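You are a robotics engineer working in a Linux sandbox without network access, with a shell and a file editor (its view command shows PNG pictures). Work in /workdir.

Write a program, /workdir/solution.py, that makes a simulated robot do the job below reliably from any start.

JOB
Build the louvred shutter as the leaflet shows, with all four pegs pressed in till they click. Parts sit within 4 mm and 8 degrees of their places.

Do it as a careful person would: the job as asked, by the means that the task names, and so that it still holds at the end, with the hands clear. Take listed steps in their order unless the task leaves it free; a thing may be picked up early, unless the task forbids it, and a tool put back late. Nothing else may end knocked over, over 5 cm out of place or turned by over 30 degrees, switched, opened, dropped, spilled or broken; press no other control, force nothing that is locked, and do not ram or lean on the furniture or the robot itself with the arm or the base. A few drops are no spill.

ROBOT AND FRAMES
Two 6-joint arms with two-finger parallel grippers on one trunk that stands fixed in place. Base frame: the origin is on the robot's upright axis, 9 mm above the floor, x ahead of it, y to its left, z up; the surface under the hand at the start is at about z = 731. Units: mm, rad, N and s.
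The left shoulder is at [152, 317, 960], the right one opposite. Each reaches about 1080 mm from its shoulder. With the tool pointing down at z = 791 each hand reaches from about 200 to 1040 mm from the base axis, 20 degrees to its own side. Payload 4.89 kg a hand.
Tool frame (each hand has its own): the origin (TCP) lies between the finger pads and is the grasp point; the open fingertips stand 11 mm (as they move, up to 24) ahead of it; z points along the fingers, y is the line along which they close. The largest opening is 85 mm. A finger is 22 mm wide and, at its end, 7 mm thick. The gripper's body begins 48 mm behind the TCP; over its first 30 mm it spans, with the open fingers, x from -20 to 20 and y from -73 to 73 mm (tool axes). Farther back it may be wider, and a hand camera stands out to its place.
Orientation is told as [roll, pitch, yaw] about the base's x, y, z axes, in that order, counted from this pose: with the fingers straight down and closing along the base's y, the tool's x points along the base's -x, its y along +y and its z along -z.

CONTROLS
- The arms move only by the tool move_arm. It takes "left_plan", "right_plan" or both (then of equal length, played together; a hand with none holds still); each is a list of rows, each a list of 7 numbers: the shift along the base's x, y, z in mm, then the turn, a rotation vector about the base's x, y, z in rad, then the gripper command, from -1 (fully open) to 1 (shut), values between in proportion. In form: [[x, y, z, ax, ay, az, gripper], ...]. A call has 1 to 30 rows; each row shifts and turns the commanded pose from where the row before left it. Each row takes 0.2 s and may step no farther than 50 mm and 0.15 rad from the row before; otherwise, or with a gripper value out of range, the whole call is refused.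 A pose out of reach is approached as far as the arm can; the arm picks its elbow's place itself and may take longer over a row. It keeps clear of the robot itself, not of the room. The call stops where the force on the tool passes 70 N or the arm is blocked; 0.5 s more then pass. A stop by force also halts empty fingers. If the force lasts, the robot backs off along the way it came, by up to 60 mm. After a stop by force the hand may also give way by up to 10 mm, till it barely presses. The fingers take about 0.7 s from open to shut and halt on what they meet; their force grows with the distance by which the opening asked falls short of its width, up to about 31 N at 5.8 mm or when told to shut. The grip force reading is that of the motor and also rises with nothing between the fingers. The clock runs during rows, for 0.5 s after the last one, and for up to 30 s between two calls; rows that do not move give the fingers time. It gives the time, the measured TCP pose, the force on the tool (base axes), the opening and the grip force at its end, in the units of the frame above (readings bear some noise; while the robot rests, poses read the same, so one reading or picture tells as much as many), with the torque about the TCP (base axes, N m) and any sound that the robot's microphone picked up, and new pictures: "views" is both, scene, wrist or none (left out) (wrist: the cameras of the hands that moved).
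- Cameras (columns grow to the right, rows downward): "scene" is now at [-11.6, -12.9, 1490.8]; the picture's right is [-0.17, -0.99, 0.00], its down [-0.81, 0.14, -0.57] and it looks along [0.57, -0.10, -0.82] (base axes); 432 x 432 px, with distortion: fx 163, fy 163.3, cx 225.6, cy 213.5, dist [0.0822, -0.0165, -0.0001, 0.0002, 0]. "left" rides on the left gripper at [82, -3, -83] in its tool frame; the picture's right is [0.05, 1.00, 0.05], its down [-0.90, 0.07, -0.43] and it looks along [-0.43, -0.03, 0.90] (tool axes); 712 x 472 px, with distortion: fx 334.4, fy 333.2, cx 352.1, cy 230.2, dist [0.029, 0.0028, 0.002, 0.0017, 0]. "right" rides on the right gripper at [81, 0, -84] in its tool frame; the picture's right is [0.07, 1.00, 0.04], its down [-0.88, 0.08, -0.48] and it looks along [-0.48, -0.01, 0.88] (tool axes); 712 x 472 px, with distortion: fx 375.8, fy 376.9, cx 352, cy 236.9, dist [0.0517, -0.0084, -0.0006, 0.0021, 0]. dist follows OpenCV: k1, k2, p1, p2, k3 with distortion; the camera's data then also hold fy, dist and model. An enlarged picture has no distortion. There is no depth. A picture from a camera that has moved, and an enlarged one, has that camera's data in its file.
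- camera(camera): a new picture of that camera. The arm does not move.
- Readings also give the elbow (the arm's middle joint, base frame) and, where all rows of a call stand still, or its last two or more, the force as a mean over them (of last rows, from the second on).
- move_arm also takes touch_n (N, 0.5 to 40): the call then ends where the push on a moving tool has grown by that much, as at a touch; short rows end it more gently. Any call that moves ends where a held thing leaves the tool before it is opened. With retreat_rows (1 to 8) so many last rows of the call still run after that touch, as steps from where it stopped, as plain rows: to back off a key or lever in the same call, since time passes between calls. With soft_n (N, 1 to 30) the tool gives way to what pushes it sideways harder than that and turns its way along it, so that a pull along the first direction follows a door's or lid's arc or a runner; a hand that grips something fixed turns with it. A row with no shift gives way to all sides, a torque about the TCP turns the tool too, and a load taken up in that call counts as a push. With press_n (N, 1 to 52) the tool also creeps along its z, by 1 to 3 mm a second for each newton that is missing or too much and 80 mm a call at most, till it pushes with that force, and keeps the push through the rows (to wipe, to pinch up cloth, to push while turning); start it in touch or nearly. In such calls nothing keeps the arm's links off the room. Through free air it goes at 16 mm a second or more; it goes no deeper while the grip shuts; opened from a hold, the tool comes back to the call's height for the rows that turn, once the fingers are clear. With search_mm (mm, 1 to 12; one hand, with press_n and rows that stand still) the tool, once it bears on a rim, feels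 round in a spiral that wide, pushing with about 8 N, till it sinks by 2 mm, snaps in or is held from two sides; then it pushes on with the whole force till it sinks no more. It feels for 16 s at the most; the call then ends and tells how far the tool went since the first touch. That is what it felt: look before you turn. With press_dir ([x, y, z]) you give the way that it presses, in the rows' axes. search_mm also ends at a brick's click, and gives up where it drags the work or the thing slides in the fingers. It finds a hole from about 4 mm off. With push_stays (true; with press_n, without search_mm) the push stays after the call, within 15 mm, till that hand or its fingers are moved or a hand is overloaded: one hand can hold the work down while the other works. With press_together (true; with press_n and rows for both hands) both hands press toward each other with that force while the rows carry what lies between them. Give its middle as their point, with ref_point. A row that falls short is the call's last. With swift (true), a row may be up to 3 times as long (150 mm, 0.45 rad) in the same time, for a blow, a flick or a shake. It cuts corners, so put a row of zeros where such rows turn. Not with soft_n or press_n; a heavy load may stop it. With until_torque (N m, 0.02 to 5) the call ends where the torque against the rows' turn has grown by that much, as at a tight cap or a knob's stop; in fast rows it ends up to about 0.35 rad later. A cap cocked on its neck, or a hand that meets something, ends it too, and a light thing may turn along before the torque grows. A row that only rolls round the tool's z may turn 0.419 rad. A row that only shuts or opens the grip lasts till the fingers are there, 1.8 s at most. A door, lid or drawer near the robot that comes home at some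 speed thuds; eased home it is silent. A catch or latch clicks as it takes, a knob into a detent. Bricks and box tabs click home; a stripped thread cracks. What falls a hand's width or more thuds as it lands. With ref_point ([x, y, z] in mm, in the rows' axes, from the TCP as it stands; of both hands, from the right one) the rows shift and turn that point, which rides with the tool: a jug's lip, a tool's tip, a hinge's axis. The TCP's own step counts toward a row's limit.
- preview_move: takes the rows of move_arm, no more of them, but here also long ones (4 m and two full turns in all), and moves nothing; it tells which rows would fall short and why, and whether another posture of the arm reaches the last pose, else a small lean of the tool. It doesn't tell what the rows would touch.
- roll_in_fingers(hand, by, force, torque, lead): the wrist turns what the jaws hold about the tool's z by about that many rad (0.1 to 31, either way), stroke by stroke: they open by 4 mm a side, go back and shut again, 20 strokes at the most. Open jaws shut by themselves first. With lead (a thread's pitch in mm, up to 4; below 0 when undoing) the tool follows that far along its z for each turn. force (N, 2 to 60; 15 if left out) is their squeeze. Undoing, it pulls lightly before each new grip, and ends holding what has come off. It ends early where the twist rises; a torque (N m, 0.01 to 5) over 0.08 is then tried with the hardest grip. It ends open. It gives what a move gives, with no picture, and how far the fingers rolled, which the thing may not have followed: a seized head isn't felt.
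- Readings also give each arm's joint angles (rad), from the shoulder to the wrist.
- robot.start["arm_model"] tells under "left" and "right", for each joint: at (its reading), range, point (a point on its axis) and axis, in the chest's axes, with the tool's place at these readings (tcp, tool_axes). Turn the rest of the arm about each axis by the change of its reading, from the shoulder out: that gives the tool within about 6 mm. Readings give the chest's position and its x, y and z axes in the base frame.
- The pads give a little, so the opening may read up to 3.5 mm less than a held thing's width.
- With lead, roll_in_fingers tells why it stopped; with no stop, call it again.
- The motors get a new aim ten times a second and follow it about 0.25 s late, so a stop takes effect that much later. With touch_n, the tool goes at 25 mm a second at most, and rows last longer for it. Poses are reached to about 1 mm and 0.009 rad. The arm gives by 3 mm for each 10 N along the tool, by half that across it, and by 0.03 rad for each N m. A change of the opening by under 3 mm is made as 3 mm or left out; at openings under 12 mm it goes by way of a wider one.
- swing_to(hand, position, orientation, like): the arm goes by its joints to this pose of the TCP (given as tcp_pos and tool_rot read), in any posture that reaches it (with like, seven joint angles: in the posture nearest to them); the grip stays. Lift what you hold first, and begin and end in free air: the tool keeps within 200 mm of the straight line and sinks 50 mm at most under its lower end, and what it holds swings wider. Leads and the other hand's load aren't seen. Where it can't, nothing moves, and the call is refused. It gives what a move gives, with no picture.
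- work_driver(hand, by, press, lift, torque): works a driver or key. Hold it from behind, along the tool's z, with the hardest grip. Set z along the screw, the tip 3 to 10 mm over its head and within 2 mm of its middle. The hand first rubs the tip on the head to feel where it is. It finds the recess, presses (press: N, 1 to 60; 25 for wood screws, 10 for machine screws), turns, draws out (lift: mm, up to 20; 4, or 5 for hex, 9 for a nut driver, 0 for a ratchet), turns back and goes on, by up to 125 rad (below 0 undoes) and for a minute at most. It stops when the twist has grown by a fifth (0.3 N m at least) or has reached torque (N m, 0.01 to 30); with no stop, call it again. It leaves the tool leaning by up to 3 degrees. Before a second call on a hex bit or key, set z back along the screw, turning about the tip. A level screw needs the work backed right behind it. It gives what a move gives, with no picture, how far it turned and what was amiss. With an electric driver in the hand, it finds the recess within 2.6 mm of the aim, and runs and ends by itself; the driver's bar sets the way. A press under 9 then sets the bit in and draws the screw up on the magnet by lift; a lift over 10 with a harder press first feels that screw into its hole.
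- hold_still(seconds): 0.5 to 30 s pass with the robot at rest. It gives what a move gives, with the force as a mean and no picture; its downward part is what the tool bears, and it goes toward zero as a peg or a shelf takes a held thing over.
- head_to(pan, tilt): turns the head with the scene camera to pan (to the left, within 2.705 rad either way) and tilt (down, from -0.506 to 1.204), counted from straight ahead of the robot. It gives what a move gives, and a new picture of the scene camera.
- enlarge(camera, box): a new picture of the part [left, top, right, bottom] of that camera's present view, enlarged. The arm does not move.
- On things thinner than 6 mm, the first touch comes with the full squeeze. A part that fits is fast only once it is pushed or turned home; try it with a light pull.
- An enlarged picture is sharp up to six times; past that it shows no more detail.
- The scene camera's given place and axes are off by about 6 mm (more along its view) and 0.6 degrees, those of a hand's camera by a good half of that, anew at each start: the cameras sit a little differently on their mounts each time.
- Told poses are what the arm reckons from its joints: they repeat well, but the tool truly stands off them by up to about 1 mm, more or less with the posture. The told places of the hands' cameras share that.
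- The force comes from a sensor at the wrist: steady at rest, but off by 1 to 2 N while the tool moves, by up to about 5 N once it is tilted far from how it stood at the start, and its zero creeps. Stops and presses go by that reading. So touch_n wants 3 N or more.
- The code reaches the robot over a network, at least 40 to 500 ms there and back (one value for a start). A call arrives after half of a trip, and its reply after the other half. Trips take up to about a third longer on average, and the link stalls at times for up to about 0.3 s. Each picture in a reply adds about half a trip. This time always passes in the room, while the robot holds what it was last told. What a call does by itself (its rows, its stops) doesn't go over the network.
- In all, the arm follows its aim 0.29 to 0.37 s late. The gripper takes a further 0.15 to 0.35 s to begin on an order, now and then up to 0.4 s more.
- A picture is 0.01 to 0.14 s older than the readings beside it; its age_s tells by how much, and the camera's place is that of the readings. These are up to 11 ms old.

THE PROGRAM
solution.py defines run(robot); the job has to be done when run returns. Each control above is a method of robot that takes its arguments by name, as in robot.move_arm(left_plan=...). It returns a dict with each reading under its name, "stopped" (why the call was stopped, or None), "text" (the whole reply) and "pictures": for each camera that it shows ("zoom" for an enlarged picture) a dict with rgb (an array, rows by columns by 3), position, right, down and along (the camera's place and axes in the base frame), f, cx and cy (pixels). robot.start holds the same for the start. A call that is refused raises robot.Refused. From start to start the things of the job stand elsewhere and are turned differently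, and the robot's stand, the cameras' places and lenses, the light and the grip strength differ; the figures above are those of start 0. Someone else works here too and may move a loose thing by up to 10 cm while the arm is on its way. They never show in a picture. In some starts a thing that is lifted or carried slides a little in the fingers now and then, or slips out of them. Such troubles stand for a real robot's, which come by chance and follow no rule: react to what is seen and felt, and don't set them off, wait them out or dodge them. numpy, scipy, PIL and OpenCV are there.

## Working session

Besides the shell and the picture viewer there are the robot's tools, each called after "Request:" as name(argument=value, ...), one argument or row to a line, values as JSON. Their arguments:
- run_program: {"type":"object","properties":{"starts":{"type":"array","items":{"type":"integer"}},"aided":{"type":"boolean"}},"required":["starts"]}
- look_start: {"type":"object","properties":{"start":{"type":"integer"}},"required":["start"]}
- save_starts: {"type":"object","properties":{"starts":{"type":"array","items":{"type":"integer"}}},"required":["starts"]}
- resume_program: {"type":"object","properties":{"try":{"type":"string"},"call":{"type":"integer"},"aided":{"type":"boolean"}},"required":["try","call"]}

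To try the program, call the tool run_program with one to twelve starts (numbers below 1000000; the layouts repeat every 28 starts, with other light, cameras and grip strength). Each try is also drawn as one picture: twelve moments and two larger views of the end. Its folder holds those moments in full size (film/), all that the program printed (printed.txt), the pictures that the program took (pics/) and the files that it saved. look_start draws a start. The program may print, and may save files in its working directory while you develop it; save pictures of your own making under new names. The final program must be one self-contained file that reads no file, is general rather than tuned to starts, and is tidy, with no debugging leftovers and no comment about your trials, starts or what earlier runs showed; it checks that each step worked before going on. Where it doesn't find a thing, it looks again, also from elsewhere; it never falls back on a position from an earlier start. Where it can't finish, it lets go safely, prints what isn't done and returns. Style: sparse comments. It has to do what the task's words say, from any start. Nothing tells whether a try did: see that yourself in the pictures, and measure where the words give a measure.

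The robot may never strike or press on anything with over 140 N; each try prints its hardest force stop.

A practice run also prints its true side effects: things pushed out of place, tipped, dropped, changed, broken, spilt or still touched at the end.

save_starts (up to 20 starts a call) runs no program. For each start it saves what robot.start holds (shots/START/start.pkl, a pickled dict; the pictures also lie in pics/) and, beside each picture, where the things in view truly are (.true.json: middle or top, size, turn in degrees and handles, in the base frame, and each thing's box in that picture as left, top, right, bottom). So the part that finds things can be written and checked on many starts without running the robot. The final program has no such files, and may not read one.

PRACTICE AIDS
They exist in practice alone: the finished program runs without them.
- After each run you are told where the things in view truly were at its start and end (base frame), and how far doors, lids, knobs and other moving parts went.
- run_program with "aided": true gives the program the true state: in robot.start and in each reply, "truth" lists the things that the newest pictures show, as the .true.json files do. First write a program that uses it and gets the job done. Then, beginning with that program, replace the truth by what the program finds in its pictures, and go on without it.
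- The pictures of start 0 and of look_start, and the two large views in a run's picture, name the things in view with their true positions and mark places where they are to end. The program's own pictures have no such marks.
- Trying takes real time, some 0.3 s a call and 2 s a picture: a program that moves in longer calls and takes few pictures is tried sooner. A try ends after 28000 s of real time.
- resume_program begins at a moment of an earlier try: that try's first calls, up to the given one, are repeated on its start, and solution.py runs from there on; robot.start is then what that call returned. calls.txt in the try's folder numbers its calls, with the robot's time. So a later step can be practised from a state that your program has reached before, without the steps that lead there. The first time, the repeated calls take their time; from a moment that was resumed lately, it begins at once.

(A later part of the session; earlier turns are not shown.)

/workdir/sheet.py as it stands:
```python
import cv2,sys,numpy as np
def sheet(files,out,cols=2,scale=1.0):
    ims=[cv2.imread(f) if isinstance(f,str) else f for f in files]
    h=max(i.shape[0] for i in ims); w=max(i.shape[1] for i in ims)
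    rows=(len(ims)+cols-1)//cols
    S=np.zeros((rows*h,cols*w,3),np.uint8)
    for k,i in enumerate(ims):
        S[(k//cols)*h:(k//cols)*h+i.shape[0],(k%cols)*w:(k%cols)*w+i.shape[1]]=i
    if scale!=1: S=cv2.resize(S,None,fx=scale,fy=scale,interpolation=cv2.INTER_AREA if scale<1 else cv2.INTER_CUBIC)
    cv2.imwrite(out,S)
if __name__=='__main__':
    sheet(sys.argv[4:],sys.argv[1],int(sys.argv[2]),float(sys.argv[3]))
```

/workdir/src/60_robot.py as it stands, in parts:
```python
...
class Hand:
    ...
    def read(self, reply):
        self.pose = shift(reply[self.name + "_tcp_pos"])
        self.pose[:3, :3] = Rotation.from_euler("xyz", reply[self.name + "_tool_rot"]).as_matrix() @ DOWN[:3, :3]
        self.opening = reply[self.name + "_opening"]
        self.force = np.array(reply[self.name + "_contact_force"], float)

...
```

```bash
cd /workdir && cat dev/debug.py dev/mock.py dev/ed.py dev/show.py build.sh
```

```text
import time as _time, pickle as _pickle, traceback as _tb, sys as _sys
np.set_printoptions(precision=1,suppress=True,linewidth=220)
_f=open('log.txt','w'); _t0=_time.time(); _S=dict(n=0,clock=0,job=None,pic=0,truth=None,depth=0)
def LOG(*a): print(f"[{_S['n']} {_S['clock']:.0f}s r{_time.time()-_t0:.0f}]",*a,file=_f,flush=True)
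_NAMES={id(v):k for k,v in list(globals().items()) if isinstance(v,(Solid,Turned))}
def _pose(T): return f"{at(T)} r{np.degrees(Rotation.from_matrix(T[:3,:3]).as_rotvec())}"
class _Spy:
    def __init__(s,r): s._r=r; s.start=r.start; s.Refused=r.Refused
    def __getattr__(s,name):
        f=getattr(s._r,name)
        def call(**k):
            rep=f(**k); _S['n']+=1; _S['clock']=rep.get('clock',_S['clock'])
            if 'truth' in rep and rep.get('pictures'): _S['truth']=rep['truth']
            odd=[l for l in rep['text'].split('\n') if not l.startswith(('clock','left','right','chest','head','stopped'))] if name=='move_arm' else []
            if rep.get('stopped') or odd:
                h='left' if 'left_plan' in k else 'right'
                LOG('  !',h,(rep.get('stopped') or '').replace('the force on the tool changed by as much as was asked; the commanded pose now lies on the row\'s line, as far along as the tool got','touch')[:200],odd or '','F',rep.get(h+'_contact_force'),'op',rep.get(h+'_opening'))
            return rep
        return call
_fit=fit
_WHO=set(Job.__dict__)|set(Scout.__dict__)
def fit(views,shape,pose,spread,reach=6,others=()):
    P,sup=_fit(views,shape,pose,spread,reach,others); who=_sys._getframe(1).f_code.co_name
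    if who in _WHO and not who.startswith('spot_'): _note(who,views,shape,pose,P,sup,others); _S['sup']=sup; _S['P0']=pose
    return P,sup
_best=best_fit
def best_fit(views,shape,poses,spread,reach,others=()):
    poses=list(poses); P,sup=_best(views,shape,poses,spread,reach,others); who=_sys._getframe(1).f_code.co_name
    if P is not None: _note(who,views,shape,poses[0],P,sup,others)
    return P,sup
def _pack(v): return dict(v.__dict__,image=cv2.imencode('.jpg',v.image.astype(np.uint8),[1,97,cv2.IMWRITE_JPEG_SAMPLING_FACTOR,0x111111])[1].tobytes(),blinds=[(b.pose,b.half) for b in v.blinds])
def _note(who,views,shape,pose,P,sup,others):
    nm=_NAMES.get(id(shape),'WORK'); tr=''
    c=[t for t in _S['truth'] or [] if t['name'].endswith(nm.lower())]
    if c: tr='true '+str(min((place(inv(P),np.array(t['centre'])) for t in c),key=length))
    if who in('calibrate','spot_frame','find_leaflet','find_board') and sup>.5: return
    LOG('  fit',who,nm,f'{sup:.2f}','d',_pose(inv(pose)@P),tr); j=_S['job']
    _pickle.dump(dict(who=who,shape=nm,views=[_pack(v) for v in views],pose=pose,P=P,sup=sup,others=[(b.pose,b.half) for b in others],truth=_S['truth'],table=j.table,
        parts=[(_NAMES[id(p.shape)],p.pose) for p in j.parts()],built=[(_NAMES[id(p.shape)],p.pose) for p in j.built],hands=[(h.pose,h.opening,h.hold if h.load else None) for h in j.hands]),open(f"f{_S['n']:03d}_{who}.pkl",'wb'))
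def _wrap(cls,name,after):
    f=getattr(cls,name,None)
    if not f: return
    def g(self,*a,**k):
        try: r=f(self,*a,**k)
        except (Setback,_S['Refused']) as e:
            if not getattr(e,'told',0): LOG('SETBACK' if not isinstance(e,OutOfSight) else 'unseen',name,e); e.told=1
            raise
        t=after(self,r,*a,**k)
        if t is not None: LOG(name,t)
        return r
    setattr(cls,name,g)
def _feel(h,r,T,*a,**k):
    j=_S['job']; return f"left {at(T)-at(h.pose)} F{h.force}"+(f" load {at(inv(j.frame.pose)@h.pose@h.hold)}" if h.load else '')
def _tilt(T): return f'tilt {np.degrees(np.arccos(-T[2,2])):.0f} cam {T[:3,0]}'
_wrap(Hand,'feel',_feel)
_wrap(Hand,'play',lambda h,r,*a,**k:f"PRESS {at(h.pose)} F{h.force} op {h.opening} "+str({q:r[q] for q in r if not q.startswith(('left','right','chest','head','text','truth','pictures','clock'))}) if 'press_n' in k else None)
_wrap(Hand,'jaws',lambda h,r,o:f'{h.name} {o:.0f} -> {h.opening} at {at(h.pose)} {_tilt(h.pose)}')
_wrap(Bench,'__init__',lambda j,r,*a:_S.update(job=j))
_wrap(Job,'survey',lambda j,r:f"{_pose(j.frame.pose)} loose {[_NAMES[id(p.shape)][:2] for p in j.loose]} {[_NAMES[id(k)] for k in j.fixtures]}")
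_wrap(Job,'find',lambda j,r,sh:f"{_NAMES[id(sh)]} missing {j.missing(sh)} "+' '.join(str(at(p.pose).round().astype(int)) for p in j.of_kind(sh)))
_wrap(Job,'plan_pick',lambda j,r,kind,seats:f"{r[0].name} {at(r[1].pose)} grasp {r[2]} {at(kind.grasps[r[2]])} w{kind.widths[r[2]]} {_tilt(r[1].pose@kind.grasps[r[2]])}")
_wrap(Job,'plan_handover',lambda j,r,*a:f"{_pose(r[0])} {r[1:]}")
_wrap(Job,'fill',lambda j,r,kind,seats:f"DONE {kind.name} {len(kind.seats)-len(seats)+1}")
for _n in('travel','grip','peer','pick','bring','regroup','withdraw'): _wrap(Job,_n,lambda *a,**k:None)
_run=run
def run(robot):
    _S['Refused']=robot.Refused
    try: _run(_Spy(robot))
    except Exception: LOG(_tb.format_exc()); print('EXC',_tb.format_exc()[-150:])
    LOG('end')
"""Kinematic stand-in for the robot with a flat-shaded renderer, for dry runs."""
import sys,os,pickle,glob,time,numpy as np,cv2
from scipy.spatial.transform import Rotation
os.chdir('/workdir'); cv2.setNumThreads(1)
for f in sorted(glob.glob('src/[1-4]*.py')): exec(compile(open(f).read(),f,'exec'))
def faces(box,col):
    return [(place(box.pose,np.array([u+a+b,u-a+b,u-a-b,u+a-b])*box.half),box.pose[:3,:3]@u,col) for u in np.r_[np.eye(3),-np.eye(3)] for a in[np.roll(abs(u),1)] for b in[np.cross(u,a)]]
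RING=turn(Z,np.arange(16)*np.pi/8)[:,:3,0]
def disc(P,c,r,col,s=1): return [(place(P,c+r*RING+.15*s*Z),s*P[:3,2],col)]
def pegfaces(P):
    pr=[(-19,2),(-15,3.85),(5,3.85),(5,8),(16.5,8),(19,6)]; col=(170,70,35); o=disc(P,19*Z,6,col)+disc(P,-19*Z,2,col,-1)
    for (z,r),(z2,r2) in zip(pr,pr[1:]):
        for a,b in zip(RING,np.roll(RING,-1,0)):
            q=place(P,[z*Z+r*a,z*Z+r*b,z2*Z+r2*b,z2*Z+r2*a]); o.append((q,unit(np.cross(q[1]-q[0],q[3]-q[0])),col))
    return o
def hullfaces(pts):
    from scipy.spatial import ConvexHull
    o=[]
    for e in np.unique(ConvexHull(pts).equations.round(4)+0.,axis=0):
        q=pts[abs(pts@e[:3]+e[3])<.05]; r=(q-q.mean(0))@axes_pose(0*Z,(.3,.5,.8),e[:3])[:3,:3]; o.append((q[np.argsort(heading(r))],e[:3]))
    return o
SLATF=hullfaces(np.array([c*(np.array((3,88,20))-1+a) for c in grid((-1,1),(-1,1),(-1,1)) for a in np.eye(3)]))
class Mock:
    class Refused(Exception): pass
    def __init__(s,n):
        s.st=pickle.load(open(f'shots/{n%28}/start.pkl','rb')); W=pickle.load(open('dev/worlds.pkl','rb'))[n%28]
        s.F,s.tray,s.rack,s.leaf=W['F'],W['tray'],W['rack'],W['leaf']; s.tz=s.F[2,3]
        s.parts=[[k,P] for k in('slat','strip','peg') for P in W[k]]
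        s.lens={k:View(p) for k,p in s.st['pictures'].items()}; s.T={}; s.op={}; s.held={}; s.M={}; s.clock=0; s.calls=0; s.pics=0
        for h in('left','right'):
            T=shift(s.st[h+'_tcp_pos']); T[:3,:3]=Rotation.from_euler('xyz',s.st[h+'_tool_rot']).as_matrix(); s.T[h]=T@DOWN; s.op[h]=85; s.held[h]=None; s.M[h]=inv(s.T[h])@s.lens[h].told
        s.head=s.lens['scene'].told; s.start=dict(s.st); s.hook=None; s.bumps=[]
    def world(s):
        wh=(235,232,225); o=faces(Box.between((480,-900,s.tz-30),(1400,1400,s.tz)),(170,125,70))
        for sh,P,c in((FRAME,s.F,wh),(LEAFLET,s.leaf,wh)): o+=[f for b in Part(sh,P).boxes() for f in faces(b,c)]
        for sh,P,cs in((TRAY,s.tray,[(205,165,95),(235,200,120),(120,70,50),(120,70,50)]),(RACK,s.rack,[(205,165,95),(100,65,50),(100,65,50)])): o+=[f for b,c in zip(Part(sh,P).boxes(),cs) for f in faces(b,c)]
        for h in HOLES: o+=disc(s.F,h,4.3,(10,10,10))
        for y in(-90,-30,30,90): o+=disc(s.tray,np.array((55,y,36)),4.3,(10,10,10))
        for S in SLAT_SEATS:
            for k in(-1,1): o.append((place(s.F,[(S[0,3]+x,k*y,42.15) for x,y in((6.7,76),(6.7,89),(19.3,89),(19.3,76))]),Z,(70,65,60)))
        for k,P in s.parts:
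            if k=='slat': o+=[(place(P,q),P[:3,:3]@n,(50,180,185)) for q,n in SLATF]
            if k=='strip': o+=faces(STRIP.boxes[0].moved(P),wh)+[disc(P,np.array((x,0,6*z)),4.3,(10,10,10),z)[0] for x in(-100,100) for z in(-1,1)]
            if k=='peg': o+=pegfaces(P)
        for h in s.T: o+=[f for b in hand_boxes(s.op[h]) for f in faces(b.moved(s.T[h]),(40,40,42))]
        return o
    def render(s,C,f,c,size,dist=None):
        W,H=size; im=np.full((H,W,3),60,np.float32); zb=np.zeros((H,W),np.float32); eye=at(C)
        for q,n,col in s.world():
            if (eye-q[0])@n<=0: continue
            q=(q-eye)@C[:3,:3]; m=n@C[:3,:3]; r=[]
            for a,b in zip(q,np.roll(q,-1,0)):
                if a[2]>8: r.append(a)
                if (a[2]>8)!=(b[2]>8): r.append(a+(b-a)*(8-a[2])/(b[2]-a[2]))
            if len(r)<3: continue
            r=np.array(r); p=r[:,:2]/r[:,2:]*f+c
            x0,y0=np.maximum(np.floor(p.min(0)),0).astype(int); x1,y1=np.minimum(np.ceil(p.max(0))+1,size).astype(int)
            if x1<=x0 or y1<=y0: continue
            xs,ys=np.arange(x0,x1,dtype=np.float32)[None],np.arange(y0,y1,dtype=np.float32)[:,None]
            e=np.roll(p,-1,0)-p; sg=np.sign((p[:,0]*e[:,1]-p[:,1]*e[:,0]).sum()); ok=True
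            for a,d in zip(p,unit(e)*sg): ok=ok&(float(d[0])*(ys-float(a[1]))>=float(d[1])*(xs-float(a[0])))
            iz=((xs-c[0])/f*m[0]+m[2]).astype(np.float32)/float(m@q[0])+((ys-c[1])/f*m[1]).astype(np.float32)/float(m@q[0]); ok&=iz>zb[y0:y1,x0:x1]
            zb[y0:y1,x0:x1][ok]=iz[ok]; im[y0:y1,x0:x1][ok]=np.array(col)*(.55+.42*n[2]+.08*n[1])
        return cv2.GaussianBlur(im,None,.8).clip(0,255).astype(np.uint8)
    def pic(s,cam,box=None):
        L=s.lens[cam]; C=s.head if cam=='scene' else s.T[cam]@s.M[cam]; f,c=L.focal[0],L.centre; s.pics+=1
        if box is not None: k=L.size[0]/(box[2]-box[0]); f,c=f*k,(c-box[:2])*k
        return dict(rgb=s.render(C,f,c,L.size),position=at(C),right=C[:3,0],down=C[:3,1],along=C[:3,2],f=f,cx=c[0],cy=c[1])
    def reply(s,stopped=None,text=''):
        s.calls+=1; d=dict(stopped=stopped,text='clock: 0'+text,clock=s.clock,pictures={})
        for h,T in s.T.items(): d.update({h+'_tcp_pos':at(T).round(1),h+'_tool_rot':Rotation.from_matrix((T@DOWN)[:3,:3]).as_euler('xyz').round(3),h+'_opening':round(s.op[h],1),h+'_contact_force':[0,0,0]})
        return d
    def camera(s,camera): return dict(text='',pictures={camera:s.pic(camera)})
    def enlarge(s,camera,box): return dict(text='',pictures={'zoom':s.pic(camera,np.array(box))})
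    def head_to(s,pan,tilt):
        s.head=axes_pose(at(s.head),turn(Z,pan)[:3,:3]@-Y,(turn(Z,pan)@turn(Y,tilt))[:3,0]); return {**s.reply(),'pictures':{'scene':s.pic('scene')}}
    def solids(s,but=None): return [b for sh,P in[(FRAME,s.F),(LEAFLET,s.leaf),(TRAY,s.tray),(RACK,s.rack)]+[(SH[p[0]],p[1]) for p in s.parts if p is not but and p[0]!='peg'] for b in Part(sh,P).boxes()]+[Box.between((300,-2000,0),(2000,2000,s.tz))]
    def settle(s,p):
        L=inv(s.F)@p[1]
        if p[0]=='strip' and abs(L[2,3]-48)<4 and abs(L[2,2])>.95: p[1]=flat_pose([*p[1][:2,3],s.tz+48],heading(p[1][:3,0]))
        if p[0]=='slat':
            for S in SLAT_SEATS:
                d=inv(S)@L
                if abs(d[0,3])<3 and abs(d[1,3])<1.5 and abs(d[2,3])<34 and abs(d[0,0])>.99: p[1]=shift(-d[2,3]*(s.F@S)[:3,2])@p[1]
    def move_arm(s,touch_n=None,press_n=None,press_dir=None,search_mm=None,**plans):
        (key,rows),=plans.items(); h=key[:-5]; rows=np.array(rows); assert 0<len(rows)<=30 and length(rows[:,:3]).max()<=50 and length(rows[:,3:6]).max()<=.15 and abs(rows[:,6]).max()<=1,rows
        if s.hook: s.hook(s,h,rows)
        for r in rows:
            s.clock+=.2; s.T[h]=T=stepped(s.T[h],r[:3],r[3:6]); want=42.6*(1-r[6]); H=s.held[h]
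            if H: H[0][1]=T@H[1]
            if H and want>s.op[h]+2: s.held[h]=None; s.settle(H[0]); H=None
            if not H:
                for p in s.parts if want<s.op[h]-1 else ():
                    b=SH[p[0]].boxes[-1]; q=place(inv(T)@p[1]@b.pose,grid(*[np.linspace(-x,x,int(x/1.5)+2) for x in b.half])) if p[0]!='peg' else place(inv(T)@p[1],[z*Z+(8 if z>4 else 3.85)*a for z in(-15,-11,-7,-3,1,5,8,11,14,16.5) for a in RING])
                    q=q[(abs(q[:,0])<11)&(q[:,2]<24.3)&(q[:,2]>-13)&(abs(q[:,1])<s.op[h]/2+.5)]
                    if len(q) and np.ptp(q[:,1])>want:
                        G=shift((0,-(q[:,1].max()+q[:,1].min())/2,0))@inv(T)@p[1]; s.held[h]=(p,G); want=np.ptp(q[:,1])-1; break
                s.op[h]=want
            pts,rad=hand_spheres(s.op[h]+(2 if s.held[h] else 0)); g=min(clearance(place(T[None],pts),rad,s.solids())[0],clearance(*Linkage(1 if h=='left' else -1,(60,420 if h=='left' else -420,960)).spheres(T[None]),s.solids())[0])
            if g<-1.2: s.bumps.append((s.calls+s.pics,h,round(float(g),1)))
            if not s.held[h] and s.op[h]<3:
                for p in s.parts:
                    if p[0]!='peg' or p[1][2,2]<.95: continue
                    q=place(inv(p[1])@T,pts[rad==1]); q=q[length(q[:,:2])<6]; L=at(inv(s.F)@p[1])
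                    if len(q) and q[:,2].min()<(20 if not press_n else 30) and length(HOLES[:,:2]-L[:2]).min()<2.5:
                        d=q[:,2].min()-20+(L[2]-49 if press_n else 0); s.T[h]=shift(-d*Z)@T
                        if press_n: p[1]=shift((49-L[2])*Z)@p[1]; return s.reply(None,'\nsound: a click' if L[2]>49.5 else '')
                        if touch_n: return s.reply('the force on the tool changed by as much as was asked')
        s.clock+=.7; return s.reply()
    def verdict(s):
        L=[(k,inv(s.F)@P) for k,P in s.parts]
        ok=lambda kind,seats,ax:sum(any(k==kind and length(at(P)-at(S))<3 and abs(P[:3,ax]@S[:3,ax])>.99 for k,P in L) for S in seats)
        return ok('slat',SLAT_SEATS,0),ok('strip',STRIP_SEATS,0),ok('peg',shift(HOLES+7*Z),2)
SRC=open('solution.py').read()
SH=dict(slat=SLAT,strip=STRIP,peg=PEG)
def one(a):
    n,hook=a; m=Mock(n); d=f'/tmp/mock/{n}'; os.system(f'rm -rf {d}; mkdir -p {d}'); src=SRC
    if hook: g=dict(globals()); exec(open('dev/hooks.py').read(),g); m.hook=g[hook](m,np.random.default_rng(n))
    os.chdir(d); g={}; t=time.time(); exec(compile(src,'/workdir/solution.py','exec'),g); g['run'](m); os.chdir('/workdir')
    print(n,m.verdict(),f'{m.calls}c {m.pics}p {time.time()-t:.0f}s',open(d+'/log.txt').read().count('SETBACK') or '',m.bumps[:3] or '',flush=True)
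if __name__=='__main__':
    from multiprocessing import Pool
    Pool(2,maxtasksperchild=1).map(one,[(int(a),os.environ.get('HOOK')) for a in sys.argv[1:]],1)
import glob
def sub(f,a,b,n=1):
    f=glob.glob(f'/workdir/src/{f}*')[0] if f.isdigit() else f
    s=open(f).read(); assert a in s,(f,a); open(f,'w').write(s.replace(a,b,n))
def method(f,name,new):
    """replace a def (method or function) by name"""
    import re
    f=glob.glob(f'/workdir/src/{f}*')[0] if f.isdigit() else f
    s=open(f).read(); m=re.search(r'^( *)def '+name+r'\(.*?\n(?=\n*(?:\1(?! )\S|\S|\Z))',s,re.S|re.M); assert m,name
    open(f,'w').write(s[:m.start()]+new.lstrip('\n')+s[m.end():] if new else s[:m.start()]+s[m.end():].lstrip('\n'))
"""show.py out.png scale pkl... : overlays of dumped fits"""
import sys; sys.path.insert(0,'/workdir/dev')
from data import *
def unpack(f):
    d=pickle.load(open(f,'rb')); vs=[]
    for p in d['views']:
        v=View.__new__(View); v.__dict__.update(p); v.image=cv2.imdecode(np.frombuffer(p['image'],np.uint8),1).astype(np.float32); v.blinds=[Box(*b) for b in p['blinds']]; vs.append(v)
    d['views']=vs; d['others']=[Box(*b) for b in d['others']]
    for k in('parts','built'): d[k]=[Part(globals()[n],P) for n,P in d[k]]
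    d['name']=d['shape']; d['shape']=globals().get(d['shape']) or dressed(d['built'])
    return d
if __name__=='__main__':
    ims=[]
    for f in sys.argv[3:]:
        d=unpack(f)
        for v in d['views']:
            im=bgr(v)
            try: drawm(im,v,d['shape'],d['P'],d['others'])
            except Exception as e: print(e)
            cv2.putText(im,f[-28:]+f" {d['sup']:.2f}",(5,18),0,.55,(0,255,255),2); ims.append(im)
    sheet(ims,sys.argv[1],2 if len(ims)<5 else 3,float(sys.argv[2]))
#!/bin/bash
cd /workdir; cat src/*.py "$@" > solution.py; python -m py_compile solution.py
```

```bash
cd /workdir && sed -n 1,110p runs/014_start2/log.txt | cut -c1-200
```

```text
[36 74s r78] survey [843.8 -66.5 744.5] r[  0.   -0.  -98.6] loose ['ST', 'ST'] ['LEAFLET', 'TRAY']
[42 88s r92] find SLAT missing 0 [ 764 -346  774] [ 694 -328  774] [ 729 -337  774] [ 798 -355  774] [ 938 -391  775] [ 903 -382  774] [ 868 -373  774] [ 833 -364  774]
[42 88s r97] plan_pick right [ 903.2 -382.2  774.5] grasp 76 [ 0.   0.  22.2] w6 tilt 0 cam [-0.3 -1.   0. ]
[44 99s r106]   fit pick SLAT 0.70 d [ 0.2 -0.3  0.2] r[ 0.1 -0.5  0. ] true [-0.5  0.4  0.3]
[46 105s r110] feel left [ 0.3 -0.   0.9] F[0.6 0.1 0.8]
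[47 107s r113] jaws right 0 -> 6.0 at [ 902.8 -382.5  796.2] tilt 1 cam [-0.2 -1.  -0. ]
[49 109s r117]   fit check_hold SLAT 0.90 d [0.1 0.  0.1] r[-0.1  0.1  0. ] true [-0.3  0.4  0.3]
[51 116s r127]   fit check_hold SLAT 0.92 d [-0.4  0.1 -0.1] r[ 0.   0.  -0.1] true [-0.6 -0.5  0.4]
[51 116s r127]   fit follow_frame WORK 0.89 d [-0.1 -0.  -0. ] r[-0.  -0.  -0.1] 
[53 120s r131] feel left [-0.1  0.6 -0. ] F[ 2.7 -1.3  1.7] load [-78.9   3.2  59.7]
[54 121s r134] feel left [ 0.  -0.2  0.7] F[ 2.6 -1.6  0.6] load [-79.7  -1.1  59. ]
[55 123s r137] feel left [-0.7  0.3 -0.4] F[ 2.4 -0.8  0.8] load [-83.3   0.4  54.3]
[56 126s r144] feel left [ 0.  -0.7  0.1] F[ 1.7 -1.8  0.2] load [-104.7   -0.1   24.3]
[57 126s r145]   fit check_hold SLAT 0.52 d [ 0.1 -0.   0. ] r[ 0.  -0.2 -0. ] true [-0.  -0.4  0.3]
[58 128s r147] jaws right 13 -> 12.8 at [857.3  24.7 786.4] tilt 35 cam [-1.   0.1 -0. ]
[61 135s r154]   fit follow_frame WORK 0.83 d [-0.2  0.1  0.4] r[0. 0. 0.] 
[61 135s r154]   fit sitting SLAT 0.95 d [-0.1  0.  -0.5] r[ 0.   0.3 -0. ] true [-0.  -0.7  0.1]
[61 135s r154] fill DONE slat 1
[61 135s r157] plan_pick right [ 798.1 -355.1  774.5] grasp 76 [ 0.   0.  22.2] w6 tilt 1 cam [-0.3 -1.  -0. ]
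[63 145s r164]   fit pick SLAT 0.79 d [1.  0.3 0.1] r[ 0. -2. -0.] true [-0.1 -0.   0.5]
[65 151s r168] feel left [-1.   0.1  0.2] F[-0.2 -0.1  0.8]
[66 153s r170] jaws right 0 -> 6.0 at [ 799.5 -354.9  795.6] tilt 1 cam [-0.2 -1.   0. ]
[68 156s r175]   fit check_hold SLAT 0.87 d [-0.1 -0.4  0. ] r[-0.   0.1 -0. ] true [-0.2  0.4  0.4]
[70 163s r186]   fit check_hold SLAT 0.76 d [0.4 0.  0. ] r[-0.  -0.4  0.1] true [-0.2  0.  -1.9]
[70 163s r186]   fit follow_frame WORK 0.80 d [0.4 0.  0. ] r[ 0. -0.  0.] 
[72 168s r192] feel left [0.3 0.6 0.6] F[ 1.9 -0.4  1.1] load [-48.9  -3.3  59.2]
[73 169s r195] feel left [ 0.4 -0.2  0.7] F[ 1.6 -0.4  0.6] load [-49.6   0.7  59. ]
[74 171s r199] feel left [-0.4  0.3 -0.4] F[ 1.8 -2.   0.2] load [-53.4   0.8  54.5]
[75 174s r205] feel left [-0.2 -0.1 -0.5] F[ 2.  -2.1  1.7] load [-74.3   0.1  25.1]
[76 174s r207]   fit check_hold SLAT 0.70 d [-0.5  0.  -0.1] r[ 0.1  0.2 -0.2] true [ 0.7 -0.7 -2. ]
[77 176s r209] jaws right 13 -> 12.8 at [852.5  -5.3 785.7] tilt 34 cam [ 1.  -0.2  0. ]
[80 182s r215]   fit follow_frame WORK 0.82 d [-0.3  0.2  0.4] r[ 0.   0.1 -0. ] 
[80 182s r215]   fit sitting SLAT 0.97 d [-0.  0. -0.] r[ 0. -0. -0.] true [-0.1  0.6 -0.4]
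[80 182s r215] fill DONE slat 2
[80 182s r217] plan_pick right [ 728.6 -337.1  774.5] grasp 76 [ 0.   0.  22.2] w6 tilt 1 cam [-0.2 -1.   0. ]
[82 189s r223]   fit pick SLAT 0.69 d [0.5 0.6 0.1] r[ 0.1  0.1 -0.1] true [-0.2 -0.4  0.5]
[84 195s r226] feel left [-0.1  0.2 -0.1] F[0.1 0.2 1. ]
[85 196s r229] jaws right 0 -> 6.0 at [ 729.7 -337.   796.8] tilt 1 cam [-0.2 -1.  -0. ]
[87 199s r233]   fit check_hold SLAT 0.86 d [-0.  -0.9  0.1] r[ 0.  -0.2  0.1] true [0.3 0.5 1.2]
[89 206s r242]   fit check_hold SLAT 0.84 d [ 0.1 -0.3 -0.1] r[-0.  -0.7  0.1] true [-0.  -0.1 -2.9]
[89 206s r242]   fit follow_frame WORK 0.82 d [ 0.5 -0.2  0.2] r[ 0. -0.  0.] 
[91 210s r247] feel left [-0.7  0.9 -0. ] F[ 2.3 -1.3  1.5] load [-18.8  -2.1  60. ]
[92 211s r249] feel left [ 0.2  0.3 -0.1] F[ 1.7 -1.2  0.6] load [-19.1   1.   60. ]
[93 213s r253] feel left [-0.1 -0.6  0.2] F[ 2.2 -2.  -0.1] load [-24.2   0.4  54. ]
[94 216s r258] feel left [ 0.9 -0.1 -0.7] F[ 2.2 -1.8  1.7] load [-44.1  -0.9  25.4]
[95 216s r259]   fit check_hold SLAT 0.88 d [-0.3  0.  -0. ] r[ 0.   0.6 -0.1] true [ 0.2 -0.3 -2.2]
[96 218s r262] jaws right 13 -> 12.8 at [846.7 -35.6 787.3] tilt 34 cam [ 1.  -0.1  0. ]
[99 223s r267]   fit follow_frame WORK 0.82 d [-0.6  0.   0.3] r[ 0.   0.1 -0. ] 
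[99 223s r267]   fit sitting SLAT 0.99 d [-0. -0. -0.] r[ 0.1 -0.  -0. ] true [ 0.4 -0.7  0. ]
[99 223s r267] fill DONE slat 3
[99 223s r269] plan_pick right [ 693.7 -328.1  774.5] grasp 76 [ 0.   0.  22.2] w6 tilt 1 cam [-0.2 -1.   0. ]
[101 230s r274]   fit pick SLAT 0.69 d [0.9 0.  0.3] r[ 0.2 -1.  -0.1] true [-0.6  0.2  0.3]
[103 236s r278] feel left [-0.9 -0.1 -0.3] F[-0.1  0.5  0.8]
[104 238s r280] jaws right 0 -> 6.0 at [ 695.  -328.2  797.2] tilt 1 cam [-0.3 -1.  -0. ]
[106 240s r285]   fit check_hold SLAT 0.63 d [ 0.  -0.3  0.1] r[-0.   0.1 -0. ] true [-0.5  0.4  1.1]
[108 246s r292]   fit check_hold SLAT 0.83 d [-0.3 -0.1 -0.1] r[-0.  -0.1 -0. ] true [-0.5  0.2  0.3]
[108 246s r293]   fit follow_frame WORK 0.87 d [ 0.3 -0.3  0.3] r[-0.  -0.1 -0. ] 
[110 250s r297] feel left [-0.  -0.1  0.9] F[ 2.  -1.9  0.6] load [10.4  3.  59.1]
[111 251s r299] feel left [-0.4 -0.6 -0.7] F[ 2.3 -1.8  0.3] load [ 9.8 -0.9 60.7]
[112 253s r302] feel left [ 0.5  0.3 -0.2] F[ 3.1 -1.5  0.7] load [ 6.8 -0.9 54.5]
[113 256s r309] feel left [ 0.4 -0.3  0.6] F[ 2.3 -1.8  1.3] load [-14.4  -0.4  24.2]
[114 256s r310]   fit check_hold SLAT 0.40 d [-0.  0. -0.] r[ 0.   0.1 -0. ] true [-0.4  0.6  0.1]
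[116 262s r329]   fit measure_hold SLAT 0.68 d [  0.  -19.4   6.1] r[-17.3   0.2  -0.2] true [ 0.3 10.9  0.4]
[116 262s r329]   fit measure_hold SLAT 0.40 d [-0. -0.  0.] r[-0.  0.  0.] true [ 0.3 10.9  0.4]
[118 272s r348] jaws right 13 -> 12.8 at [844.  -65.2 787. ] tilt 35 cam [-1.   0.2 -0. ]
[121 278s r355]   fit follow_frame WORK 0.81 d [-0.2  0.2  0.2] r[ 0.   0.1 -0. ] 
[121 278s r355]   fit sitting SLAT 1.00 d [-0.   0.  -0.6] r[ 0. -0. -0.] true [ 0.1 -0.2 -0.5]
[121 278s r355] fill DONE slat 4
[121 278s r356] plan_pick right [ 763.6 -346.4  774.5] grasp 76 [ 0.   0.  22.2] w6 tilt 1 cam [-0.3 -1.  -0. ]
[123 288s r363]   fit pick SLAT 0.79 d [0.7 0.6 0.2] r[ 0.1 -1.7 -0. ] true [-0.4 -0.   0.4]
[125 293s r367] feel left [0.2 0.1 0.2] F[-0.4  0.4  1.1]
[126 295s r369] jaws right 0 -> 6.0 at [ 763.8 -346.1  796.7] tilt 1 cam [-0.2 -1.   0. ]
[128 297s r373]   fit check_hold SLAT 0.71 d [ 0.4 -0.5  0.2] r[-0.  -0.   0.2] true [-0.7  0.4  0.5]
[130 305s r383]   fit check_hold SLAT 0.85 d [0.1 0.2 0. ] r[-0.1 -0.9 -0.1] true [0.6 0.1 0.6]
[130 305s r383]   fit follow_frame WORK 0.87 d [ 0.3 -0.1  0.3] r[ 0.  -0.1  0. ] 
[132 309s r387] feel left [ 0.1 -1.3 -0.3] F[ 1.7 -2.1  0. ] load [39.1 -3.3 60.4]
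[133 310s r389] feel left [ 0.3 -0.   0.3] F[ 1.7 -1.4  0.6] load [40.4  0.8 59.8]
[134 312s r395] feel left [-0.4  0.7 -1.2] F[ 2.2 -0.6  1.4] load [36.9  0.9 55.6]
[135 315s r401]   ! right stopped in row 7 (right hand): touch  F [2.1, 0.1, 0.4] op 6.0
[135 315s r401] feel left [  1.2  11.1 -16.3] F[2.1 0.1 0.4] load [26.9  0.6 41.2]
[135 315s r401] SETBACK bring the slat did not go in
[138 320s r411]   fit follow_frame WORK 0.84 d [-0.4  0.4 -0. ] r[0. 0. 0.] 
[139 320s r413]   fit check_hold SLAT 0.71 d [-0.3 -0.3  0. ] r[-0.   0.8  0. ] true [0.4 0.6 0.1]
[141 327s r423]   fit measure_hold SLAT 0.76 d [-0.3 -9.5  3.4] r[-16.9   0.6   0.1] true [ 0.4  0.3 -0.6]
[141 327s r423]   fit measure_hold SLAT 0.69 d [ 0.  -0.1  0. ] r[0.  0.1 0. ] true [ 0.4  0.4 -0.6]
[144 338s r436]   fit check_hold SLAT 0.85 d [ 0.1  0.2 -0. ] r[-0.1 -0.8 -0. ] true [ 0.1 -0.  -0.1]
[144 338s r437]   fit follow_frame WORK 0.87 d [ 0.5 -0.2  0.3] r[ 0.  -0.1  0. ] 
[146 341s r441] feel left [-0.9  0.4 -0.5] F[ 1.7 -1.9 -0.1] load [40.7 -2.1 60.5]
[147 342s r442] feel left [ 0.1 -0.3 -0.6] F[ 1.9 -1.8 -0.1] load [40.2  1.1 60.6]
[148 344s r446] feel left [-0.4 -0.3 -0.1] F[ 1.1 -2.1  0.7] load [36.1  0.9 54.4]
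[149 348s r454]   ! right stopped in row 10 (right hand): touch  F [2.2, 0.2, 0.8] op 6.0
[149 348s r454] feel left [ 0.7  2.  -3.3] F[2.2 0.2 0.8] load [17.8 -0.4 28.1]
[150 348s r456]   fit check_hold SLAT 0.64 d [-0.1 -0.   0. ] r[-0.   0.4 -0. ] true [ 0.1 -0.1 -0.7]
[151 350s r459] jaws right 13 -> 12.8 at [839.  -96.6 790. ] tilt 34 cam [ 1.  -0.2  0. ]
[154 355s r465]   fit follow_frame WORK 0.83 d [-0.1 -0.1  0.2] r[-0.  0.  0.] 
[154 355s r465]   fit sitting SLAT 0.97 d [-0.   0.  -0.7] r[ 0. -0. -0.] true [-0.6 -0.8 -0.9]
[154 355s r465] fill DONE slat 5
[154 355s r466] plan_pick right [ 833.4 -363.9  774.5] grasp 76 [ 0.   0.  22.2] w6 tilt 0 cam [-0.2 -1.   0. ]
[156 361s r471]   fit pick SLAT 0.67 d [ 0.5  0.3 -0. ] r[-0.  -0.1 -0. ] true [ 0.1 -0.2  0.5]
[158 367s r475] feel left [ 0.3  0.2 -0.2] F[-0.2  0.5  1.2]
[159 369s r477] jaws right 0 -> 6.0 at [ 833.5 -363.9  796.9] tilt 1 cam [-0.3 -1.   0. ]
[161 371s r481]   fit check_hold SLAT 0.83 d [-0.2 -0.8  0.1] r[ 0.  -0.4 -0.3] true [-0.3  0.3  0.4]
[163 378s r491]   fit check_hold SLAT 0.91 d [ 0.4 -0.1  0.2] r[-0.1 -0.7 -0.2] true [-0.2  0.2  0.8]
[163 378s r491]   fit follow_frame WORK 0.86 d [0.1 0.3 0.4] r[ 0.  -0.1 -0. ] 
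[165 382s r496] feel left [ 0.1  0.7 -0.5] F[ 1.9 -1.8  1.6] load [71.1  3.  60.8]
[166 383s r499] feel left [-0.  -0.   0.7] F[ 2.3 -1.5  0.5] load [70.3 -1.2 59.6]
[167 385s r505] feel left [ 0.1 -0.5  0.2] F[ 1.9 -1.8  0.5] load [66.1 -0.7 54.3]
[168 388s r511] feel left [ 0.1 -0.2 -0.9] F[ 1.6 -2.4  0.4] load [45.8 -0.1 25.9]
[169 388s r512]   fit check_hold SLAT 0.66 d [-0.3  0.   0. ] r[ 0.   0.9 -0.1] true [0.6 0.1 0.6]
[170 390s r514] jaws right 13 -> 12.8 at [ 834.6 -124.3  788.4] tilt 34 cam [ 1.  -0.2  0. ]
```

```bash
cd /workdir && python - <<'E'
import re
for n in (0,2,5,23):
    L=open(f'runs/014_start{n}/log.txt').read().split('\n')
    for i,l in enumerate(L):
        m=re.search(r'feel left \[([^\]]*)\]',l)
        if m:
            v=[float(x) for x in m.group(1).split()]
            if sum(x*x for x in v)**.5>3.5:
                print(n,'STOP' if '!' in L[i-1] else 'nostop',l[:120], '|', L[i-1][18:75] if '!' in L[i-1] else '')
E
sed -n 130,137p runs/014_start2/calls.txt | cut -c1-300
```

```text
0 STOP [56 110s r129] feel left [  5.4  20.  -30.4] F[ 1.3  3.  -1.7] load [-83.5   0.1  56. ] |  left stopped in row 3 (left hand): touch  F [1.3, 3.0, -
0 STOP [70 146s r180] feel left [  5.2  14.6 -23.4] F[ 0.5  3.3 -1.5] load [-88.7  -1.4  49.1] |  left stopped in row 4 (left hand): touch  F [0.5, 3.3, -
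0 STOP [84 180s r229] feel left [  5.3  15.7 -24.1] F[ 2.   2.8 -1.3] load [-87.7  -1.1  49.8] |  left stopped in row 5 (left hand): touch  F [2.0, 2.8, -
0 STOP [98 214s r276] feel left [  6.3  21.  -31.2] F[ 1.1  3.7 -1.7] load [-82.3  -0.7  56.7] |  left stopped in row 2 (left hand): touch  F [1.1, 3.7, -
0 STOP [130 298s r403] feel left [  3.7  11.7 -19.1] F[ 1.3  3.7 -1.9] load [-87.   -0.7  51.8] | ! left stopped in row 4 (left hand): touch  F [1.3, 3.7, 
0 STOP [144 332s r455] feel left [ 1.6  5.9 -8.9] F[ 0.5  3.  -1.2] load [-93.1  -0.1  41.5] | ! left stopped in row 7 (left hand): touch  F [0.5, 3.0, 
0 STOP [158 366s r507] feel left [  5.3  16.9 -26. ] F[ 1.3  2.8 -2.4] load [-86.5  -1.1  51.6] | ! left stopped in row 4 (left hand): touch  F [1.3, 2.8, 
0 STOP [167 387s r539] feel left [ -0.5  -0.7 -68.5] F[ 0.3 -0.2  0.2] load [-26.7  -5.8  46.9] | ! left stopped in row 12 (left hand): touch  F [0.3, -0.2
2 STOP [135 315s r401] feel left [  1.2  11.1 -16.3] F[2.1 0.1 0.4] load [26.9  0.6 41.2] | ! right stopped in row 7 (right hand): touch  F [2.1, 0.1
2 STOP [149 348s r454] feel left [ 0.7  2.  -3.3] F[2.2 0.2 0.8] load [17.8 -0.4 28.1] | ! right stopped in row 10 (right hand): touch  F [2.2, 0.
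2 STOP [365 842s r1115] feel left [-0.7 -0.3 -6.8] F[ 1.1 -0.7 -4.3] load [-100.5  -95.2   62.8] |  ! left stopped in row 7 (left hand): touch  F [1.1, -0.7
2 STOP [373 860s r1140] feel left [ -0.4   0.  -16.7] F[-0.1 -0.4  0.2] |  ! left stopped in row 8 (left hand): touch  F [-0.1, -0.
2 STOP [376 868s r1177] feel left [-2.3  0.6 -3.7] F[-0.2  0.   3.3] |  ! left stopped in row 1 (left hand): touch  F [-0.2, 0.0
2 STOP [399 922s r1269] feel left [-0.5  0.8 -8.7] F[ 0.7 -1.3  1.2] load [-99.6  96.3  64.3] |  ! right stopped in row 7 (right hand): touch  F [0.7, -1
2 STOP [407 945s r1299] feel left [ -0.   -0.6 -18.6] F[ 1.1 -1.5  1. ] |  ! right stopped in row 8 (right hand): touch  F [1.1, -1
2 STOP [410 953s r1340] feel left [-1.7 -1.2 -3.9] F[ 0.8 -0.8  3.4] |  ! right stopped in row 2 (right hand): touch  F [0.8, -0
2 STOP [440 1044s r1479] feel left [ -0.8  -0.5 -12.1] F[-0.5  0.7  1.1] |   ! right stopped in row 9 (right hand): touch  F [-0.5, 
2 STOP [477 1138s r1649] feel left [ -0.5  -0.1 -12.1] F[-0.3 -0.4  1.4] |   ! right stopped in row 9 (right hand): touch  F [-0.3, 
2 STOP [480 1146s r1684] feel left [-2.5  0.2 -3.4] F[ 0.4 -0.3  3.3] |   ! right stopped in row 1 (right hand): touch  F [0.4, -
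5 STOP [58 144s r165] feel left [ -0.9  12.7 -17.9] F[-1.2  2.6  0.3] load [-91.4  -0.1  41.8] |  left stopped in row 6 (left hand): touch  F [-1.2, 2.6, 
5 STOP [188 495s r667] feel left [ 0.1  6.8 -9.6] F[-1.9 -1.8  0.8] load [52.5 -0.8 33.9] | ! right stopped in row 9 (right hand): touch  F [-1.9, -1
5 STOP [202 531s r736] feel left [-0.4  5.8 -7.9] F[-0.9 -2.8 -1.2] load [51.6 -0.2 32.2] | ! right stopped in row 9 (right hand): touch  F [-0.9, -2
5 STOP [285 732s r1057] feel left [ 0.1  0.1 -6.4] F[-0.1 -1.1  0.7] |  ! right stopped in row 9 (right hand): touch  F [-0.1, -
5 STOP [307 777s r1107] feel left [-0.3  0.4 -6.2] F[ 0.4 -1.1  1.1] |  ! right stopped in row 9 (right hand): touch  F [0.4, -1
5 STOP [329 824s r1159] feel left [-0.2 -0.1 -5.1] F[-0.9 -0.2  0.8] |  ! right stopped in row 9 (right hand): touch  F [-0.9, -
5 STOP [351 872s r1215] feel left [ 0.6 -0.5 -5.6] F[-0.1 -1.7  1. ] |  ! right stopped in row 9 (right hand): touch  F [-0.1, -
5 STOP [373 919s r1270] feel left [-0.1 -0.3 -6.3] F[-0.8 -1.1  0.2] |  ! right stopped in row 9 (right hand): touch  F [-0.8, -
5 STOP [395 969s r1325] feel left [ 0.2 -0.  -5.3] F[-1.6 -0.9  0.5] |  ! right stopped in row 9 (right hand): touch  F [-1.6, -
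5 STOP [417 1017s r1379] feel left [-0.1 -0.5 -5.3] F[ 0.7 -0.7  0.4] |   ! right stopped in row 9 (right hand): touch  F [0.7, -
5 STOP [439 1068s r1432] feel left [ 0.1  0.1 -5.7] F[-0.3 -0.7  1.2] |   ! right stopped in row 9 (right hand): touch  F [-0.3, 
5 STOP [461 1120s r1488] feel left [ 0.   0.3 -5.7] F[-1.1  0.1  0.4] |   ! right stopped in row 9 (right hand): touch  F [-1.1, 
5 STOP [483 1174s r1547] feel left [-0.3 -0.3 -5.7] F[ 1.  -0.8 -0.1] |   ! right stopped in row 9 (right hand): touch  F [1.0, -
130 305.3 s camera
131 307.1 s move_arm
132 308.9 s move_arm
133 310.4 s move_arm
134 312.4 s move_arm
135 314.7 s move_arm
136 316.7 s move_arm
137 319.9 s move_arm
```

```bash
cd /workdir && grep -n "find SLAT" runs/014_start5/log.txt | cut -c1-220; awk -F'[][ ]' '$2>=172 && $2<=215' runs/014_start5/log.txt | grep -v feel | cut -c1-160; ls runs/014_start5/f17* runs/014_start5/f18*
```

```text
2:[42 91s r97] find SLAT missing 0 [770 334 770] [753 227 770] [776 369 770] [764 299 770] [781 405 770] [747 192 770] [717 161 770] [759 263 770]
[172 452s r600]   fit follow_frame WORK 0.79 d [ 0.4 -0.5 -0.1] r[ 0.   0.1 -0. ] 
[172 452s r600]   fit sitting SLAT 0.94 d [-0.   0.  -0.7] r[ 0.1 -0.  -0. ] true [ 0.7 -1.8 -0.7]
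[172 452s r600] fill DONE slat 5
[172 452s r601] plan_pick right [716.6 160.6 770.3] grasp 62 [ 0.   0.7 23.8] w6 tilt 10 cam [ 1.  -0.2  0.2]
[175 464s r610]   fit pick SLAT 0.65 d [-0.3 -0.  -0.1] r[0.  0.1 0.4] true [ -0.6 -23.8  -0.3]
[178 471s r618] jaws right 0 -> 6.1 at [716.4 160.6 794.1] tilt 10 cam [ 1.  -0.2  0.2]
[180 474s r623]   fit check_hold SLAT 0.88 d [-0.  -0.1  0.1] r[-0.1 -0.1  0.2] true [ -0.2 -24.2  -0.3]
[183 485s r639]   fit check_hold SLAT 0.60 d [-0.4 -0.1  0. ] r[-0.1  0.1  0. ] true [  0.6 -24.1  -0. ]
[183 485s r639]   fit follow_frame WORK 0.86 d [-0.7  0.1 -0.3] r[ 0.2 -0.1 -0. ] 
[188 495s r667]   ! right stopped in row 9 (right hand): touch  F [-1.9, -1.8, 0.8] op 6.1
[188 495s r667] SETBACK bring the slat did not go in
[191 501s r680]   fit follow_frame WORK 0.77 d [ 0.8 -0.1 -0. ] r[0. 0. 0.] 
[192 501s r682]   fit check_hold SLAT 0.32 d [ 0.4 -0.9  0.5] r[-0.3  1.3  0.1] true [  0.2 -20.9   3.5]
[194 509s r693]   fit measure_hold SLAT 0.75 d [  0.1 -28.9  14.3] r[-33.6   0.6   0.2] true [ 0.  -0.9 -1.1]
[194 509s r693]   fit measure_hold SLAT 0.54 d [ 0.1  0.  -0. ] r[ 0.  -0.2 -0. ] true [-0.  -0.9 -1.1]
[197 521s r710]   fit check_hold SLAT 0.50 d [-0.  0. -0.] r[ 0. -0. -0.] true [ 0.8 -2.  -0.4]
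[197 521s r710]   fit follow_frame WORK 0.80 d [-0.4  0.6 -0.4] r[ 0.1 -0.1  0.2] 
[202 531s r736]   ! right stopped in row 9 (right hand): touch  F [-0.9, -2.8, -1.2] op 6.1
[202 531s r736] SETBACK bring the slat did not go in
[205 538s r749]   fit follow_frame WORK 0.82 d [ 0.5 -0.5 -0. ] r[ 0.1  0.1 -0.2] 
[206 538s r751]   fit check_hold SLAT 0.56 d [ 0.4 -0.   0.2] r[ 0.   0.1 -0. ] true [ 0.3 -0.3 -0.7]
[208 545s r761]   fit measure_hold SLAT 0.71 d [  0.3 -10.5   7.4] r[-17.3   0.3  -0. ] true [ 0.3  0.4 -0.7]
[208 545s r762]   fit measure_hold SLAT 0.54 d [ 0.  0. -0.] r[ 0.  -0.1 -0. ] true [ 0.2  0.4 -0.7]
[211 557s r778]   fit check_hold SLAT 0.42 d [-0.2 -0.  -0.1] r[-0.  -0.6  0. ] true [ 1.2 -0.7 -0.8]
[213 564s r788]   fit measure_hold SLAT 0.81 d [ -0.3 -10.3   7. ] r[-17.4  -0.5   0. ] true [ 1.1 -0.4 -0.7]
[213 564s r788]   fit measure_hold SLAT 0.42 d [-0.1 -0.  -0. ] r[-0.   0.1  0.1] true [ 1.2 -0.4 -0.7]
[214 571s r797]   fit follow_frame WORK 0.79 d [-0.4  0.3 -0.6] r[ 0.1 -0.1  0.2] 
runs/014_start5/f172_follow_frame.pkl
runs/014_start5/f172_sitting.pkl
runs/014_start5/f175_pick.pkl
runs/014_start5/f180_check_hold.pkl
runs/014_start5/f183_check_hold.pkl
runs/014_start5/f183_follow_frame.pkl
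```

```bash
cd /workdir && export OMP_NUM_THREADS=1 OPENBLAS_NUM_THREADS=1; python dev/show.py dev/v/a.png 0.7 runs/014_start5/f175_pick.pkl runs/014_start5/f180_check_hold.pkl runs/014_start5/f183_check_hold.pkl runs/014_start5/f283_pick.pkl; cat dev/data.py | head -40
```

```text
import sys,os,glob,json,pickle
os.chdir('/workdir'); sys.path.insert(0,'/workdir')
from sheet import sheet
for f in sorted(glob.glob('src/*.py')): exec(compile(open(f).read(),f,'exec'))
np.set_printoptions(precision=2,suppress=True,linewidth=200)
STARTS=[s for s in range(112,140) if s not in(124,138)]
def pic(f):
    d=json.load(open(f[:-4]+'.json')); d['rgb']=cv2.imread(f)[:,:,::-1]
    return d
def load(s):
    r=[x for x in glob.glob(f'runs/0*_start{s}') if int(x[5:8])<=10][0]
    meta,truth=pickle.load(open(r+'/meta.pkl','rb'))
    fs=sorted(glob.glob(r+'/pics/*.png'))[3:]
    fs=fs[:len(meta)]
    vs=[]
    for f,m in zip(fs,meta):
        v=View(pic(f)); v.label=m['label'].split()[0]; v.T=m['T']; v.file=f
        v.cam=m['cam'] if m['cam']!='zoom' else (m['label'].split()+['scene'])[1]
        if v.cam!='scene': v.blinds=[b.moved(m['T'][v.cam]) for b in hand_boxes(85)]
        vs.append(v)
    return vs,truth
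def bgr(v): return np.clip(v.image[:,:,::-1],0,255).astype(np.uint8).copy()
def draw(im,v,shape,pose,col=(0,0,255),others=()):
    e=shape.outline(place(inv(pose),at(v.pose))); P=place(pose,e[:,0]); P=P[v.sees(P,others)]
    for p in v.project(P): cv2.circle(im,tuple((p*16).round().astype(int).tolist()),12,col,-1,cv2.LINE_AA,4)
    return im
def tpose(t,z=None): return flat_pose([*t['centre'][:2],t['centre'][2] if z is None else z],np.radians(t['yaw']))
def dyaw(A,B,m=360): return (np.degrees(heading(A[:3,0])-heading(B[:3,0]))+m/2)%m-m/2
def loadc(s):
    vs,tr=load(s); c=pickle.load(open('dev/cal.pkl','rb'))[s]
    for v in vs: v.pose=nudged(v.told,c[v.cam])
    return vs,tr,c['Fleft']
def yaws(z,step,span=360,about=0): return flat_pose((0,0,z),about+np.radians(np.arange(-span/2,span/2,step)))
def drawm(im,v,shape,P,others=(),reach=1.2,k=1,o=(0,0)):
    m=Match(v,shape,P,reach,others); ok=m.trust*np.exp(-(m.misses(P)/2)**2)
    for p,g in zip(v.project(place(P,m.points)),ok): cv2.circle(im,tuple((((p-o+.5)*k-.5)*16).round().astype(int).tolist()),14,(0,255,0) if g>.5 else (0,0,255),-1,cv2.LINE_AA,4)
    return im
```

View /workdir/dev/v/a.png

```text
The path /workdir/dev/v/a.png does not exist. Please provide a valid path.
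```

```bash
cd /workdir && cat sheet.py; ls -t dev/v | head -3; ls -t /tmp/*.png | head
```

```text
import cv2,sys,numpy as np
def sheet(files,out,cols=2,scale=1.0):
    ims=[cv2.imread(f) if isinstance(f,str) else f for f in files]
    h=max(i.shape[0] for i in ims); w=max(i.shape[1] for i in ims)
    rows=(len(ims)+cols-1)//cols
    S=np.zeros((rows*h,cols*w,3),np.uint8)
    for k,i in enumerate(ims):
        S[(k//cols)*h:(k//cols)*h+i.shape[0],(k%cols)*w:(k%cols)*w+i.shape[1]]=i
    if scale!=1: S=cv2.resize(S,None,fx=scale,fy=scale,interpolation=cv2.INTER_AREA if scale<1 else cv2.INTER_CUBIC)
    cv2.imwrite(out,S)
if __name__=='__main__':
    sheet(sys.argv[4:],sys.argv[1],int(sys.argv[2]),float(sys.argv[3]))ls: cannot access 'dev/v': No such file or directory
ls: cannot access '/tmp/*.png': No such file or directory
```

```bash
cd /workdir && export OMP_NUM_THREADS=1 OPENBLAS_NUM_THREADS=1; python dev/show.py v/a.png 0.75 runs/014_start5/f175_pick.pkl runs/014_start5/f180_check_hold.pkl runs/014_start5/f183_check_hold.pkl runs/014_start5/f283_pick.pkl
```

```text
(no output)
```

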